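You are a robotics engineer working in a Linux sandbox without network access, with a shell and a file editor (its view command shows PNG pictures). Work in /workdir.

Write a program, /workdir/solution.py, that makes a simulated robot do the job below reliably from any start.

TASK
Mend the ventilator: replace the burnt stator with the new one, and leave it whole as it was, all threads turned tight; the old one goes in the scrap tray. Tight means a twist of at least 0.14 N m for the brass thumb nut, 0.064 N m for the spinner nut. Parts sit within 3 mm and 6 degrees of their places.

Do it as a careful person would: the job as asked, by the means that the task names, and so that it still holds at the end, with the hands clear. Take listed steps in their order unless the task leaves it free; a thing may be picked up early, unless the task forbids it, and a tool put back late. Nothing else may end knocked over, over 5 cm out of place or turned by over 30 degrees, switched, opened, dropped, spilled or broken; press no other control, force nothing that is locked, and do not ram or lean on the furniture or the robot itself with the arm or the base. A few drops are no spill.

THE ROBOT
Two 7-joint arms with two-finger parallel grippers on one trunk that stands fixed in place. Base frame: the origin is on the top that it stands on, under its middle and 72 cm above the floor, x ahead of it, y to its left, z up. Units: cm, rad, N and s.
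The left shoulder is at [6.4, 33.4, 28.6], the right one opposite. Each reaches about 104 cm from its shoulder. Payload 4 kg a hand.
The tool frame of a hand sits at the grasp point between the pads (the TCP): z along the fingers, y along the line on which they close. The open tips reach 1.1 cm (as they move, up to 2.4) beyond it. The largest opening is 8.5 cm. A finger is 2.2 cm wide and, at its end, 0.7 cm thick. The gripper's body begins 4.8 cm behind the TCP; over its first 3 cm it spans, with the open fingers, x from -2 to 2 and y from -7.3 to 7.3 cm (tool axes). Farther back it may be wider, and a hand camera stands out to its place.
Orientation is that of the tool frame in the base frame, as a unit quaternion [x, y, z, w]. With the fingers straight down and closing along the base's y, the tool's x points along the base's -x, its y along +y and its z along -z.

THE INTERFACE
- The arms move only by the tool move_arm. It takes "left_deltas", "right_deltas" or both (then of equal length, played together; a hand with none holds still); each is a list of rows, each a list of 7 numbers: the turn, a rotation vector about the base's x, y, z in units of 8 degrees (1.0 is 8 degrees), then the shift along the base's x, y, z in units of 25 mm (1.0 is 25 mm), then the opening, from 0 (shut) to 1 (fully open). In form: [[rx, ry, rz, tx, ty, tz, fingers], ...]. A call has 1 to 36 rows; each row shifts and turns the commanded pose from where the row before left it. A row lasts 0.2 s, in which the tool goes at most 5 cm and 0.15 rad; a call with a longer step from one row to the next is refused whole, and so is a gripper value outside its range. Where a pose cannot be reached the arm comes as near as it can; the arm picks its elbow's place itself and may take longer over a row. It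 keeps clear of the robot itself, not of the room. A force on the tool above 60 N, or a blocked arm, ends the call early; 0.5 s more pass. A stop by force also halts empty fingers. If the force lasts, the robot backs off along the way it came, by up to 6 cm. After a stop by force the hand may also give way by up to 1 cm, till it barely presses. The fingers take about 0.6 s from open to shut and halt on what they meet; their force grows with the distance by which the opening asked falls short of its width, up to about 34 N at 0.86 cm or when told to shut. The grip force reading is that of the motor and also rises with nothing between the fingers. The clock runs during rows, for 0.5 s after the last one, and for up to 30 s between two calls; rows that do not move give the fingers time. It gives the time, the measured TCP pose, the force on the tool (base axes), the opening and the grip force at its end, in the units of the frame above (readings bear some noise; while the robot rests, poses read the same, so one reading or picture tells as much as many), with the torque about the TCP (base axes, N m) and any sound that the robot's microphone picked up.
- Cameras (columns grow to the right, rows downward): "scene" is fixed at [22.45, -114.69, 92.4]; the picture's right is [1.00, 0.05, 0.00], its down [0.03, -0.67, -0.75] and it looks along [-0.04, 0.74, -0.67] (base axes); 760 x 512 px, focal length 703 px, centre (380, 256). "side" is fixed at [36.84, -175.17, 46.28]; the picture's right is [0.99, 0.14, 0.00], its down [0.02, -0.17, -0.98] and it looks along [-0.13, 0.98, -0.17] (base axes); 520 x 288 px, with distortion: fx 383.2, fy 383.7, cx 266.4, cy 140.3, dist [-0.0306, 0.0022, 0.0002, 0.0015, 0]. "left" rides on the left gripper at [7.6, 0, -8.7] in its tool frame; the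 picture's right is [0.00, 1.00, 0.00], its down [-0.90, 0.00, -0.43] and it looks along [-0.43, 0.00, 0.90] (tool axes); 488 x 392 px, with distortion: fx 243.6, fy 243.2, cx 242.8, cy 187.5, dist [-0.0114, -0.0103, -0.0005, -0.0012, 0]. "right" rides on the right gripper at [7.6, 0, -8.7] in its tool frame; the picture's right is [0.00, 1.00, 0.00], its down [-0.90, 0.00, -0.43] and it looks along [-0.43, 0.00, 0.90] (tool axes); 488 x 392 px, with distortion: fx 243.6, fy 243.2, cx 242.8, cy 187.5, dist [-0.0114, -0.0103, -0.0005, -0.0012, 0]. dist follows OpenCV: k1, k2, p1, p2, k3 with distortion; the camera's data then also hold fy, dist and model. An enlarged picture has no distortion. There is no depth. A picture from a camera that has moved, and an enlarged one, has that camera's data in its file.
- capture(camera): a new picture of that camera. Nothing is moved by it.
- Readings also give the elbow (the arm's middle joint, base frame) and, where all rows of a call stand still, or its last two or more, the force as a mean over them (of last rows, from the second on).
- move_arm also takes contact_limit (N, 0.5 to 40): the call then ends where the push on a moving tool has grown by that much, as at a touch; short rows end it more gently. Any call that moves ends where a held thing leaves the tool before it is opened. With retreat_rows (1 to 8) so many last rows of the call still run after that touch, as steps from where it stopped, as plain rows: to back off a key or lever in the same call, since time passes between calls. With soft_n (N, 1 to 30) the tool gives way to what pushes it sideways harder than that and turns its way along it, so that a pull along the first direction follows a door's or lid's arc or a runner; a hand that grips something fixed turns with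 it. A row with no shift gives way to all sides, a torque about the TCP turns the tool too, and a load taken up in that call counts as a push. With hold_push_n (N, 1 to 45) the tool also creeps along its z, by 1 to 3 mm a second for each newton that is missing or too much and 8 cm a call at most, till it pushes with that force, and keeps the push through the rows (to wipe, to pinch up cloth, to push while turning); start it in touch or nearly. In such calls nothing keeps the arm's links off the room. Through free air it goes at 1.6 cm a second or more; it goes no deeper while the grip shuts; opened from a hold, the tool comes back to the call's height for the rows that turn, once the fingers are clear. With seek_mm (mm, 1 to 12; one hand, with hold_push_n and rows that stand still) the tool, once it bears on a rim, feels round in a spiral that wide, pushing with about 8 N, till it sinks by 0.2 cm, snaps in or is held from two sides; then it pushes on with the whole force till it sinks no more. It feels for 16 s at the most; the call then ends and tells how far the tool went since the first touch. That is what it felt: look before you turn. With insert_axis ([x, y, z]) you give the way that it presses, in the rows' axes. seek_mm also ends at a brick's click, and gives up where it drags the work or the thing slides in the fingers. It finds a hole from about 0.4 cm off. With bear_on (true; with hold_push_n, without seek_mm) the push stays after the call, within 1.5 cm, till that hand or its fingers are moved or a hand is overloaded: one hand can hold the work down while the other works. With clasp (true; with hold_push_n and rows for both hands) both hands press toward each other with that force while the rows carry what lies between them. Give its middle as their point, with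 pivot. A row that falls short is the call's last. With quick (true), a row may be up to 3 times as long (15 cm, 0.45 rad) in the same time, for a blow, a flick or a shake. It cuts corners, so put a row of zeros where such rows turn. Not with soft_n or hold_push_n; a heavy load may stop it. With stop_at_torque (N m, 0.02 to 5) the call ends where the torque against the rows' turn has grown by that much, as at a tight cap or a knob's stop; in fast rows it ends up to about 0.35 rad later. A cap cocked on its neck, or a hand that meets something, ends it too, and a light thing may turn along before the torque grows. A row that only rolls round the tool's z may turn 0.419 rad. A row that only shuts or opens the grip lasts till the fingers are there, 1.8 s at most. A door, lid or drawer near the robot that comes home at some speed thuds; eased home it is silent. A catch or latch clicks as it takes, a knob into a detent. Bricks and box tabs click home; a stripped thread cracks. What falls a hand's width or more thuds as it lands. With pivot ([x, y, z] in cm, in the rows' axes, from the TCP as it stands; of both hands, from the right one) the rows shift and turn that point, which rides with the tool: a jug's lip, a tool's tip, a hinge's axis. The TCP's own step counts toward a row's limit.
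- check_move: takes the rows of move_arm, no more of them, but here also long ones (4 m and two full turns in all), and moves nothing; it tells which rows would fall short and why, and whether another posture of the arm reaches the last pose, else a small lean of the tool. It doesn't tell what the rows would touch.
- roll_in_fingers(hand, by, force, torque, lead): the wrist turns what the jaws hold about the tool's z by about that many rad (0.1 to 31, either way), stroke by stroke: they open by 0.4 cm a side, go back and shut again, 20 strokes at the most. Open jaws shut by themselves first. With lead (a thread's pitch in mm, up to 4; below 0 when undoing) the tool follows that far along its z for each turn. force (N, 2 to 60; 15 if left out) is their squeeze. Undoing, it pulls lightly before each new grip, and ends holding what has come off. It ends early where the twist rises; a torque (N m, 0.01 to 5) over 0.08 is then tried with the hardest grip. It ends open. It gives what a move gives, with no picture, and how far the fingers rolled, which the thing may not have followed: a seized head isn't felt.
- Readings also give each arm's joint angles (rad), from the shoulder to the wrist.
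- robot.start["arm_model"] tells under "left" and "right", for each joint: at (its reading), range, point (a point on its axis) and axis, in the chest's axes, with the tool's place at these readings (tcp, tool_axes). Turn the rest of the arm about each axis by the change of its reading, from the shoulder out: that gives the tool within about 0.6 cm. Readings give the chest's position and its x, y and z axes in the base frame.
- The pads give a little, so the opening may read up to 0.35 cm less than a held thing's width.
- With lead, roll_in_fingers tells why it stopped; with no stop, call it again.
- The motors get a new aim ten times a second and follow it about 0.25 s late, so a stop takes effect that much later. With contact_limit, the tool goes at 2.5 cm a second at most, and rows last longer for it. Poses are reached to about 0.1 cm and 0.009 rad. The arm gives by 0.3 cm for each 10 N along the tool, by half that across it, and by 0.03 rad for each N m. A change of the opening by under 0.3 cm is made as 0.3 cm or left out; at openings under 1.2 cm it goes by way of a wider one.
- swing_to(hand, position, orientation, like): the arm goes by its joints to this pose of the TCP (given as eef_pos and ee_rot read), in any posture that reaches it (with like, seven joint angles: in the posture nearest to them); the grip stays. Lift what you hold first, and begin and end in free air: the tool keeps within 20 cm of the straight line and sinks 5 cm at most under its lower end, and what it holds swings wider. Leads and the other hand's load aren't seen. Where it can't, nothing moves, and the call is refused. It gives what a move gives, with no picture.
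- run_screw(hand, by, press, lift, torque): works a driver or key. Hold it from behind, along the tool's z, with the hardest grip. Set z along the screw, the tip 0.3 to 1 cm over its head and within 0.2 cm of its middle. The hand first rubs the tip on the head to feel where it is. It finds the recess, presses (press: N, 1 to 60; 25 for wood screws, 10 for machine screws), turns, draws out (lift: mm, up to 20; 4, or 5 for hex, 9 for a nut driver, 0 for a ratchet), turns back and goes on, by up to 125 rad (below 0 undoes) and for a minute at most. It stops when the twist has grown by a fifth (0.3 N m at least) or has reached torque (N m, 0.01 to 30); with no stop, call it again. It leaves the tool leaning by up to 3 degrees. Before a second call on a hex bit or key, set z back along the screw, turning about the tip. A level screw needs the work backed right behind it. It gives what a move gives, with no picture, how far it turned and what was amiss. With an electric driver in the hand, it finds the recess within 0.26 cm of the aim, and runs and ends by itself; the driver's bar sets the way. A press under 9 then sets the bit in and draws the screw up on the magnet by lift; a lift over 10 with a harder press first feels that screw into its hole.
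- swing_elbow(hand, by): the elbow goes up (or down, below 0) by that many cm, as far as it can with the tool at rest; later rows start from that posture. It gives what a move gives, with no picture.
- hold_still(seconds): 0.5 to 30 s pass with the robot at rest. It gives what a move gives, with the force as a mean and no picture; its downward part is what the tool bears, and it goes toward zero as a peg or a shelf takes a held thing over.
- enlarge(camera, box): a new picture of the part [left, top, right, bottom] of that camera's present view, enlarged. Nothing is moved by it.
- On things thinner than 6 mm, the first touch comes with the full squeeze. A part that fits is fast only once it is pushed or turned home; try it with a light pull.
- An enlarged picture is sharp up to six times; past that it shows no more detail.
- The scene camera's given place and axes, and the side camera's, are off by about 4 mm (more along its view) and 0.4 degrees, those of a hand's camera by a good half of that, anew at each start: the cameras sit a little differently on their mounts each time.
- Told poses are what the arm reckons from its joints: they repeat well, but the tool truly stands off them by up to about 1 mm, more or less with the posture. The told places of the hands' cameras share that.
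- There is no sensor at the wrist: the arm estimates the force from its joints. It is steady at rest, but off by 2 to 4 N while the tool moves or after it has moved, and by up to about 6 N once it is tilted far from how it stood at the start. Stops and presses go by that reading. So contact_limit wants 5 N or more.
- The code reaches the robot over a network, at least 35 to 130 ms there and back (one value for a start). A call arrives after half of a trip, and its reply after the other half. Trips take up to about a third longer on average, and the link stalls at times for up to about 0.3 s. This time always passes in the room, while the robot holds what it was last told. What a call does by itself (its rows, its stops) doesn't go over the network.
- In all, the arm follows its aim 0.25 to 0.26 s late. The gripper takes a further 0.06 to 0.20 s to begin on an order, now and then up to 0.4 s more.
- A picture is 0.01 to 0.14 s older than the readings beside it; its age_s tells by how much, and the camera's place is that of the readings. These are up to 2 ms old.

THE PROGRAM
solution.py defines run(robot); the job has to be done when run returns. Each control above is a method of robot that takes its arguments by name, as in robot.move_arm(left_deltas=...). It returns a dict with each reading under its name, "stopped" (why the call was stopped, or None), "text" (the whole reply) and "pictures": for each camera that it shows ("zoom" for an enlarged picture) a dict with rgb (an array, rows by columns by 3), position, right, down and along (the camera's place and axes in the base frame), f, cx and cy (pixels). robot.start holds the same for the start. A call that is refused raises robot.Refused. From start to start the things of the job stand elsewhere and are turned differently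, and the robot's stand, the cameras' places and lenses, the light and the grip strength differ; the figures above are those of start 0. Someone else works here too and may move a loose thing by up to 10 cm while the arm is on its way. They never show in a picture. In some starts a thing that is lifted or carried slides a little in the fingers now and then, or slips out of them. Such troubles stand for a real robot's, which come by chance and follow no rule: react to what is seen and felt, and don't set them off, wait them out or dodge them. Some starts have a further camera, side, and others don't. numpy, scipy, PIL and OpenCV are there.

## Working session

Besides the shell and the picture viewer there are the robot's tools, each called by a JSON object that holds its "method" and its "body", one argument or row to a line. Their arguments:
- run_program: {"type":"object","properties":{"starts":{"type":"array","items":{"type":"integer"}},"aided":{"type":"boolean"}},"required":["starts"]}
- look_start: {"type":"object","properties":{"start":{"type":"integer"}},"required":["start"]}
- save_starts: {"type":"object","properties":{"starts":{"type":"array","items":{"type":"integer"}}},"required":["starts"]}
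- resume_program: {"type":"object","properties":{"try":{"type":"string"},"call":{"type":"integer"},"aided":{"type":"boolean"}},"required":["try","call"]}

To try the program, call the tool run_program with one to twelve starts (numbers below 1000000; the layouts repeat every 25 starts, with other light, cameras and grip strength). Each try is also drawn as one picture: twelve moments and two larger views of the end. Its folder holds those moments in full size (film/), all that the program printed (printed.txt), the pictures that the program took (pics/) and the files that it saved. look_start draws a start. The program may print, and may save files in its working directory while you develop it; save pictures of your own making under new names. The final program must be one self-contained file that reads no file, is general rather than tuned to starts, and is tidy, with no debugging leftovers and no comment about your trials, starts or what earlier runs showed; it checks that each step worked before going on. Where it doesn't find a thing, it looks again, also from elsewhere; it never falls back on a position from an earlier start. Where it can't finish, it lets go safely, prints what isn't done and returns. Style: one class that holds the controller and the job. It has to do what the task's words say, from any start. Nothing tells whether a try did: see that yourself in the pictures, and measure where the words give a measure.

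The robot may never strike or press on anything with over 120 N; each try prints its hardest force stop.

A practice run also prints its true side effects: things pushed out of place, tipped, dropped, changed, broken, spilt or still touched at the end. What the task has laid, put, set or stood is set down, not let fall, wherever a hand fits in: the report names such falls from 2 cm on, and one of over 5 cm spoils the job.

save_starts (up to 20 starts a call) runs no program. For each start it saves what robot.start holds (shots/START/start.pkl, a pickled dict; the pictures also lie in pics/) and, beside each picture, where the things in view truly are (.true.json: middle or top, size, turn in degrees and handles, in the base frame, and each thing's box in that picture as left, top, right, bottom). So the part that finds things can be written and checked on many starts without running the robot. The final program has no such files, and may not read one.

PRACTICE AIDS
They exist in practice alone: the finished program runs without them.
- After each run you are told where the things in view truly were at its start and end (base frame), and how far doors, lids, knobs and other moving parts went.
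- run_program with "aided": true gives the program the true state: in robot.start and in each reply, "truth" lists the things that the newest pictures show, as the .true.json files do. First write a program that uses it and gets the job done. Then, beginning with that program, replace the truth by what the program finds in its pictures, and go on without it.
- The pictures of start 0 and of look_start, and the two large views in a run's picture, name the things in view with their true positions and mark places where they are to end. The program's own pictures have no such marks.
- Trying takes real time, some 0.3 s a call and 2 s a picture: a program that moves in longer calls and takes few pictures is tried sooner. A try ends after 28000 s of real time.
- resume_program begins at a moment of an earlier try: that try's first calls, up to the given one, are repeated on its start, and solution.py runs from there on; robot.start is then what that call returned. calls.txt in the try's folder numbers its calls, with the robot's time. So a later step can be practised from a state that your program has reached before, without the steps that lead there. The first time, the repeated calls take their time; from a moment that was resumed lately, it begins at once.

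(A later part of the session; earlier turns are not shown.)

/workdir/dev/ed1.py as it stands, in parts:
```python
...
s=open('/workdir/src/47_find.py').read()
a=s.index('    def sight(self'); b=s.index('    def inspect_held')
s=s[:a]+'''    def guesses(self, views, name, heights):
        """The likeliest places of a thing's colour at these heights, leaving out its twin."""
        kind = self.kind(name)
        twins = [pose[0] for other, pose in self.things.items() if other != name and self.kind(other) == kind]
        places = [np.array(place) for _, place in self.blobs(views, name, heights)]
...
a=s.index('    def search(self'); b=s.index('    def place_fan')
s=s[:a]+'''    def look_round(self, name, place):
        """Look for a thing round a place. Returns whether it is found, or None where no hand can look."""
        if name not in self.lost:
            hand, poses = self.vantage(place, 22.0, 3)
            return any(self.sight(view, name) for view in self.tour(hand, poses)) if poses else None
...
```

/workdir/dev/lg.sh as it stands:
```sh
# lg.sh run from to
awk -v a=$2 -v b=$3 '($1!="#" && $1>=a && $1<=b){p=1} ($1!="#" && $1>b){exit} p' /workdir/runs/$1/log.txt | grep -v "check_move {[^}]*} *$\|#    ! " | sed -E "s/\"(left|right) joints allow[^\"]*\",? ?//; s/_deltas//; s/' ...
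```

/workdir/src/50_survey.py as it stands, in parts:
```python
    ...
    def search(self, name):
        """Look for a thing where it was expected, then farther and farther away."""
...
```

```bash
cd /workdir && cat > dev/t27.py <<'E'
import glob,numpy as np,re
from PIL import Image
for c in ('left','right','scene'):
    out={}
    for f in sorted(glob.glob('/workdir/runs/*/pics/000_%s.png'%c)+glob.glob('/workdir/shots/*/pics/000_%s.png'%c)):
        k=int(re.search(r'(?:start|shots/)(\d+)',f).group(1)); out[k]=round(np.array(Image.open(f).convert('RGB')).mean())
    o=sorted(out.items(),key=lambda a:a[1]); print(c,len(o),o[:8],o[-14:],np.percentile(list(out.values()),[10,50,90]))
E
python3 dev/t27.py
```

```text
left 155 [(5, 88), (2032, 91), (2017, 92), (2069, 93), (2010, 97), (2019, 97), (49, 98), (2044, 98)] [(2030, 139), (2035, 139), (2059, 139), (2075, 139), (2021, 142), (2022, 142), (55, 143), (1002, 144), (29, 147), (2008, 151), (2018, 162), (22, 162), (34, 163), (64, 218)] [102. 120. 137.]
right 155 [(2044, 96), (27, 98), (6, 99), (49, 101), (2057, 101), (20, 102), (2005, 102), (25, 103)] [(2068, 141), (2083, 141), (60, 142), (1, 142), (2004, 142), (2033, 142), (22, 142), (2099, 144), (2, 145), (2022, 146), (2084, 147), (57, 148), (2023, 148), (2059, 161)] [105.4 121.  140.6]
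scene 155 [(2085, 92), (6, 96), (49, 97), (2027, 97), (2077, 97), (16, 102), (2013, 103), (2048, 103)] [(2051, 141), (2002, 143), (2081, 144), (32, 145), (2061, 145), (2080, 147), (2086, 148), (2028, 149), (2036, 150), (2046, 150), (2084, 151), (2008, 155), (1, 160), (2, 163)] [109.  124.  140.6]
```

```bash
cd /workdir/dev && sh lg.sh 027_start59 335 378 330; grep -l "left the tool" ../runs/*/log.txt; grep -h "left the tool" ../runs/*/log.txt | grep -v '^#' | cut -c1-200
```

```text
336 479.2 move_arm {left: 6} p[14.44,-30.2,15.93] yaw0 F[-0.6,1.5,-0.4] T[-0.13,0.02,0.21] gap8.51 q[1.14,1.04,-0.31,0.75,-0.15,1.48,-1.3] 
337 480.5 swing_elbow {hand: left,by: 25.0} p[14.41,-30.21,15.97] yaw0 F[-1.0,1.7,1.1] T[-0.11,-0.16,0.22] gap8.51 q[1.2,1.03,-0.13,0.76,-0.3,1.49,-1.23] [left hand out of reach,approached as far as the arm can: row 1]
338 481.6 hold_still {seconds: 0.5} 
339 481.6 capture {camera: left} [taken]
340 482.8 hold_still {seconds: 0.5} 
341 482.8 enlarge {camera: left,box: [198,115,283,183]} [5.73 times; it has an f,cx and cy of its own]
343 485.8 move_arm {left: 4} p[17.38,-23.19,25.89] yaw0 F[-1.0,0.0,-0.3] T[-0.02,-0.06,0.14] gap8.51 q[1.1,0.8,-0.14,0.91,-0.3,1.59,-1.19] 
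345 490.7 move_arm {left: 17} p[13.34,-17.52,21.69] yaw240 F[-1.0,0.8,-0.8] T[-0.07,-0.11,0.07] gap8.51 q[1.12,0.61,-0.52,1.4,0.3,1.22,0.43] 
346 491.9 swing_elbow {hand: left,by: 25.0} p[13.31,-17.52,21.66] yaw240 F[0.2,-0.3,0.1] T[0.08,0.05,0.11] gap8.51 q[1.23,0.57,-0.32,1.4,0.18,1.19,0.53] [left hand out of reach,approached as far as the arm can: row 1]
348 495.7 move_arm {left: 15} p[6.97,-17.12,25.97] yaw120 F[0.8,-0.4,-1.5] T[0.08,0.12,-0.02] gap8.51 q[1.18,0.37,-0.72,1.77,0.72,0.9,1.96] 
349 496.9 swing_elbow {hand: left,by: 25.0} p[6.91,-17.1,25.94] yaw120 F[0.0,-0.8,-1.6] T[0.15,0.02,0.05] gap8.51 q[1.31,0.33,-0.53,1.77,0.63,0.85,2.03] [left hand out of reach,approached as far as the arm can: row 1]
351 498.6 move_arm {left: 4} p[3.81,-24.14,15.83] yaw120 F[-0.3,0.6,0.5] T[-0.06,-0.03,0.04] gap8.51 q[1.49,0.61,-0.42,1.68,0.85,0.74,1.79] 
352 499.8 swing_elbow {hand: left,by: 25.0} p[3.88,-24.1,15.92] yaw120 F[0.3,-0.1,-0.4] T[-0.04,0.06,-0.03] gap8.51 q[1.6,0.58,-0.24,1.69,0.71,0.67,1.89] [left hand out of reach,approached as far as the arm can: row 1]
353 501.0 hold_still {seconds: 0.5} 
354 501.0 capture {camera: left} [taken]
355 502.2 hold_still {seconds: 0.5} 
356 502.2 enlarge {camera: left,box: [199,115,283,183]} [5.74 times; it has an f,cx and cy of its own]
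#       free fit 4 views [5.88,-29.85,0.73] tilt 75 toward 18 a 0.12 cpu 6
#     examine -> False
#    examined spinner False False lost TRUE [spinner n [322.5,-14.5,-70.6] y31 t132] rec 51
# park impeller
# take impeller left -18 318.4
357 502.2 check_move {left: 13} [left hand would fall short: row 4,5,6,7,8,9,10,11,12,13 (row 4: the arm would meet the other arm; short by 0.9 cm and 0.192 rad; another posture of the arm reaches the last pose)]
359 511.5 move_arm {left: 4} p[6.86,-17.08,25.9] yaw120 F[-1.3,-0.4,-0.5] T[0.1,-0.12,0.09] gap5.32 q[1.45,0.3,-0.34,1.78,0.53,0.81,2.11] 
361 518.0 move_arm {left: 29} p[7.66,-13.79,26.22] yaw-42 F[-0.3,0.1,-0.3] T[0.04,0.01,0.05] gap5.32 q[1.94,0.29,0.3,1.72,0.2,0.95,-1.02] 
362 519.1 hold_still {seconds: 0.5} 
363 519.1 enlarge {camera: left,box: [184,138,297,229]} [4.29 times; it has an f,cx and cy of its own]
364 520.4 hold_still {seconds: 0.5} 
365 520.4 capture {camera: left} [taken]
#    inspect impeller True 0.43 [9.11,-14.8,10.4] err [-0.08,0.11,-0.0] 0.9 tilt 0 built rec 53
367 521.7 move_arm {left: 2} p[8.12,-13.97,21.83] yaw-40 F[-1.9,0.5,1.2] T[-0.04,-0.11,0.11] gap5.32 q[1.92,0.36,0.3,1.79,0.21,0.83,-1.07] 
368 525.1 move_arm {left: 14,contact_limit: 9} p[8.61,-14.35,15.43] yaw-40 F[-0.6,1.4,1.7] T[-0.11,-0.05,0.06] gap5.32 q[1.92,0.46,0.33,1.88,0.19,0.64,-1.08] 
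369 526.0 move_arm {left: 1} p[8.69,-14.43,15.35] yaw-40 F[-0.8,0.4,0.0] T[-0.01,-0.11,0.06] gap5.32 q[1.92,0.46,0.33,1.88,0.19,0.63,-1.08] 
370 527.0 move_arm {left: 1} p[8.68,-14.43,15.36] yaw-40 F[-0.9,0.7,0.3] T[-0.06,-0.13,0.06] gap4.00 q[1.92,0.46,0.33,1.88,0.19,0.63,-1.08] 
371 529.8 move_arm {left: 11} p[8.66,-14.48,19.07] yaw-40 F[-1.3,0.5,-2.7] T[-0.07,-0.15,-0.03] gap4.00 q[1.92,0.4,0.32,1.83,0.19,0.74,-1.06] 
372 530.6 move_arm {left: 1} p[8.65,-14.43,20.18] yaw-40 F[0.0,0.7,-2.1] T[-0.15,0.15,-0.03] gap4.00 q[1.92,0.39,0.32,1.81,0.19,0.78,-1.05] 
# put_aside left ([19.5,-44.5,0.0],258.4)
# set_down left [19.5,-44.5,0.0] 258.4
374 532.9 move_arm {left: 12} p[16.36,-16.13,24.79] yaw-40 F[-0.8,0.0,-1.3] T[-0.04,-0.18,0.07] gap2.72 q[1.71,0.36,0.3,1.67,0.12,0.9,-0.8] [stopped in row 6 (left hand): the held thing left the tool; the commanded pose is now the measured one]
# lose impeller
375 534.1 move_arm {left: 1} p[16.35,-16.14,24.8] yaw-40 F[-1.4,-0.4,-1.4] T[0.0,-0.26,0.09] gap5.43 q[1.71,0.36,0.3,1.67,0.12,0.9,-0.8] [heard: thud]
376 535.5 move_arm {left: 4} p[16.31,-16.11,30.8] yaw-41 F[-1.2,0.4,-1.4] T[-0.03,-0.22,0.19] gap5.43 q[1.7,0.31,0.29,1.54,0.13,1.07,-0.78] 
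377 535.5 capture {camera: scene} [taken]
# LOST impeller [fan impel [112.0,-26.8,-70.3] y-73 t0]
# regain impeller
# search impeller
../runs/021_start3/log.txt
../runs/023_start27/log.txt
../runs/023_start28/log.txt
../runs/024_start35/log.txt
../runs/024_start36/log.txt
../runs/024_start37/log.txt
../runs/027_start56/log.txt
../runs/027_start59/log.txt
../runs/027_start61/log.txt
../runs/027_start71/log.txt
447 846.1 move_arm {'left_deltas': 8} p[10.17, 16.45, 13.45] yaw155 F[-1.1, 1.1, 1.0] T[-0.16, -0.36, -0.25] gap6.24 q[0.54, 0.62, -0.35, 2.15, -0.17, 1.14, 2.81] ["left joints allow a turn about the 
415 744.5 move_arm {'right_deltas': 20} p[20.98, -15.07, 7.66] yaw181 F[2.6, -1.3, 1.4] T[0.16, -0.41, -0.45] gap6.24 q[0.19, 1.01, -0.33, 1.81, -0.16, 1.32, 2.76] ['stopped in row 8 (right hand): the
293 524.1 move_arm {'right_deltas': 5} p[22.18, 21.97, 18.37] yaw135 F[1.2, 0.1, -2.3] T[0.03, 0.31, -0.1] gap1.05 q[1.22, 0.73, -0.12, 1.2, 0.08, 1.22, 1.02] ['stopped in row 5 (right hand): the held
295 524.9 move_arm {'right_deltas': 4} p[22.14, 21.98, 19.37] yaw135 F[0.0, 1.4, 0.1] T[-0.12, 0.05, 0.0] gap1.05 q[1.22, 0.72, -0.12, 1.18, 0.08, 1.25, 1.02] ['stopped in row 1 (right hand): the held
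499 924.7 move_arm {'left_deltas': 34} p[16.34, -12.59, 12.16] yaw-61 F[1.7, 0.1, 2.6] T[-0.02, 0.4, -0.01] gap1.45 q[1.48, 0.58, 0.19, 1.72, -0.13, 0.85, -0.16] ['stopped in row 7 (left hand): the he
498 873.6 move_arm {'left_deltas': 5} p[16.22, -11.97, 18.81] yaw-46 F[1.9, -0.8, -0.9] T[0.14, 0.36, 0.0] gap0.96 q[1.36, 0.47, 0.02, 1.64, -0.0, 1.03, -0.55] ['stopped in row 5 (left hand): the held
1100 1745.0 move_arm {'left_deltas': 7} p[14.11, -11.66, 15.36] yaw-43 F[1.3, 1.3, -1.5] T[-0.23, 0.28, 0.01] gap0.93 q[1.47, 0.5, 0.12, 1.72, -0.09, 0.92, -0.56] ['stopped in row 6 (left hand): the h
966 1598.2 move_arm {'right_deltas': 20} p[20.89, -24.95, 12.11] yaw179 F[-1.2, 0.6, -0.1] T[0.19, 0.19, -0.03] gap6.24 q[-0.12, 0.9, -0.45, 1.93, 0.02, 1.39, 2.75] ['stopped in row 20 (right hand): t
289 404.8 move_arm {'right_deltas': 16} p[32.75, 6.8, 6.99] yaw140 F[0.2, -1.3, 0.2] T[0.08, 0.38, -0.01] gap2.05 q[0.44, 1.08, -0.09, 1.42, -0.76, 1.37, 2.25] ['stopped in row 4 (right hand): the hel
1004 1544.3 move_arm {'left_deltas': 26} p[16.84, 8.34, 9.1] yaw-75 F[-0.6, -2.4, 0.7] T[0.24, 0.04, -0.43] gap6.25 q[1.01, 0.87, 0.37, 1.8, -0.51, 1.44, 1.18] ['stopped in row 18 (left hand): the hel
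374 532.9 move_arm {'left_deltas': 12} p[16.36, -16.13, 24.79] yaw-40 F[-0.8, 0.0, -1.3] T[-0.04, -0.18, 0.07] gap2.72 q[1.71, 0.36, 0.3, 1.67, 0.12, 0.9, -0.8] ['stopped in row 6 (left hand): the hel
535 858.7 move_arm {'left_deltas': 13, 'contact_limit': 25} p[18.51, -8.42, 7.47] yaw96 F[0.2, 0.0, -0.1] T[0.02, 0.17, -0.11] gap1.04 q[1.46, 0.61, 0.26, 1.88, -0.24, 0.68, -2.73] ['stopped in row 6 
1325 1879.9 move_arm {'right_deltas': 7} p[27.75, -26.28, 11.01] yaw125 F[2.2, -1.4, -0.9] T[0.52, -0.07, -0.09] gap6.24 q[-0.62, 0.89, -0.3, 2.01, -0.37, 1.2, 2.81] ['stopped in row 4 (right hand): t
```

```bash
cd /workdir/dev && cat > t28.py <<'E'
"real slip-outs and slides in the logs: which part, how long after the grip, what became of it"
import glob,re,sys
for f in sorted(glob.glob('/workdir/runs/02[1-9]_*/log.txt')+glob.glob('/workdir/runs/03*/log.txt')):
    L=open(f).read().split('\n'); take=None; t0=None; n=0; out=[]; takes=0; T=0
    for i,l in enumerate(L):
        if l.startswith(('# take','# stand_up')): take=l[2:40]; t0=None; forced=False
        if l.startswith('# FORCED'): forced=True
        m=re.match(r'(\d+) ([\d.]+) (\w+) .*p\[(.*?)\].*gap([\d.]+)',l)
        if not m: continue
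        t,g=float(m.group(2)),float(m.group(5)); T=t
        if take and t0 is None and n and g<pg-0.6 and "_deltas': 1}" in l and 0.5<g: t0=t; p0=m.group(4); takes+=1
        pg=g; n=1
        if 'left the tool' in l and t0 and not forced:
            nxt=[x for x in L[i:i+14] if x.startswith('# LOST')]
            out.append('   %s | %.1fs after grip at [%s] -> [%s] %s'%(take,t-t0,p0,m.group(4),nxt[0][7:110] if nxt else '')); t0=-1e9; forced=True
    if T>400: print(f.split('/')[3],'takes',takes,'T',T); [print(o) for o in out]
E
python3 t28.py
```

```text
021_start0 takes 14 T 1208.4
021_start1 takes 14 T 1372.4
021_start3 takes 9 T 1289.6
   take new stator left -47 -224.0 | 4.8s after grip at [-0.46, 17.61, 3.25] -> [10.17, 16.45, 13.45] 
021_start9 takes 15 T 1494.0
022_start26 takes 16 T 1432.0
022_start28 takes 6 T 751.1
022_start34 takes 15 T 1564.5
022_start42 takes 15 T 1431.7
023_start25 takes 14 T 1493.0
023_start27 takes 16 T 1537.8
   take burnt stator right -60 179.72 | 2.4s after grip at [20.97, -14.98, 5.24] -> [20.98, -15.07, 7.66] 
023_start28 takes 4 T 1177.5
   take first nut right 0 134.93 | 3.5s after grip at [22.21, 21.97, 11.09] -> [22.18, 21.97, 18.37] 
023_start29 takes 14 T 1466.9
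023_start31 takes 14 T 1511.1
023_start32 takes 19 T 1691.9
023_start33 takes 14 T 1482.6
023_start44 takes 15 T 1592.4
024_start35 takes 7 T 924.7
024_start36 takes 21 T 1950.1
   take second nut left 0 -44.94 | 3.1s after grip at [16.23, -12.0, 11.55] -> [16.22, -11.97, 18.81] 
   take second nut left 0 -35.98 | 3.2s after grip at [9.16, -8.43, 3.05] -> [14.11, -11.66, 15.36] 
024_start37 takes 18 T 2797.3
   take burnt stator right -60 180.0 | 4.4s after grip at [20.94, -24.98, 5.26] -> [20.89, -24.95, 12.11] 
024_start49 takes 5 T 580.9
025_start53 takes 11 T 1058.1
025_start55 takes 14 T 1500.9
025_start60 takes 14 T 1448.5
025_start62 takes 14 T 1445.4
027_start56 takes 15 T 2567.9
   stand_up spinner right yaw 156.0 lean  | 5.4s after grip at [27.9, 12.71, 2.56] -> [32.75, 6.8, 6.99] spinner ['spinner n [26.5, 5.2, 1.2] y172 t0']
   stand_up shell left yaw 198.0 lean -60 | 8.5s after grip at [15.41, 7.7, 4.33] -> [16.84, 8.34, 9.1] shell ['front mot [10.5, 13.3, 1.9] y-13 t174']
027_start57 takes 21 T 2189.4
027_start59 takes 2 T 1054.7
   take impeller left -18 318.4 | 5.9s after grip at [8.68, -14.43, 15.36] -> [16.36, -16.13, 24.79] impeller ['fan impel [112.0, -26.8, -70.3] y-73 t0']
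027_start61 takes 22 T 2492.4
   stand_up second nut left yaw 96.0 lean | 1.4s after grip at [18.44, -8.45, 5.61] -> [18.51, -8.42, 7.47] second nut ['brass thu [7.5, -10.3, 0.9] y176 t0', 'brass thu [18.5, -8.5, 3.3] y-125 t0']
027_start66 takes 3 T 544.8
027_start69 takes 20 T 2164.1
027_start71 takes 15 T 3027.8
   take new stator right -60 106.7 | 4.5s after grip at [27.17, -30.99, 3.09] -> [27.75, -26.28, 11.01] new stator ['new stato [27.8, -29.9, 2.2] y-161 t0']
```

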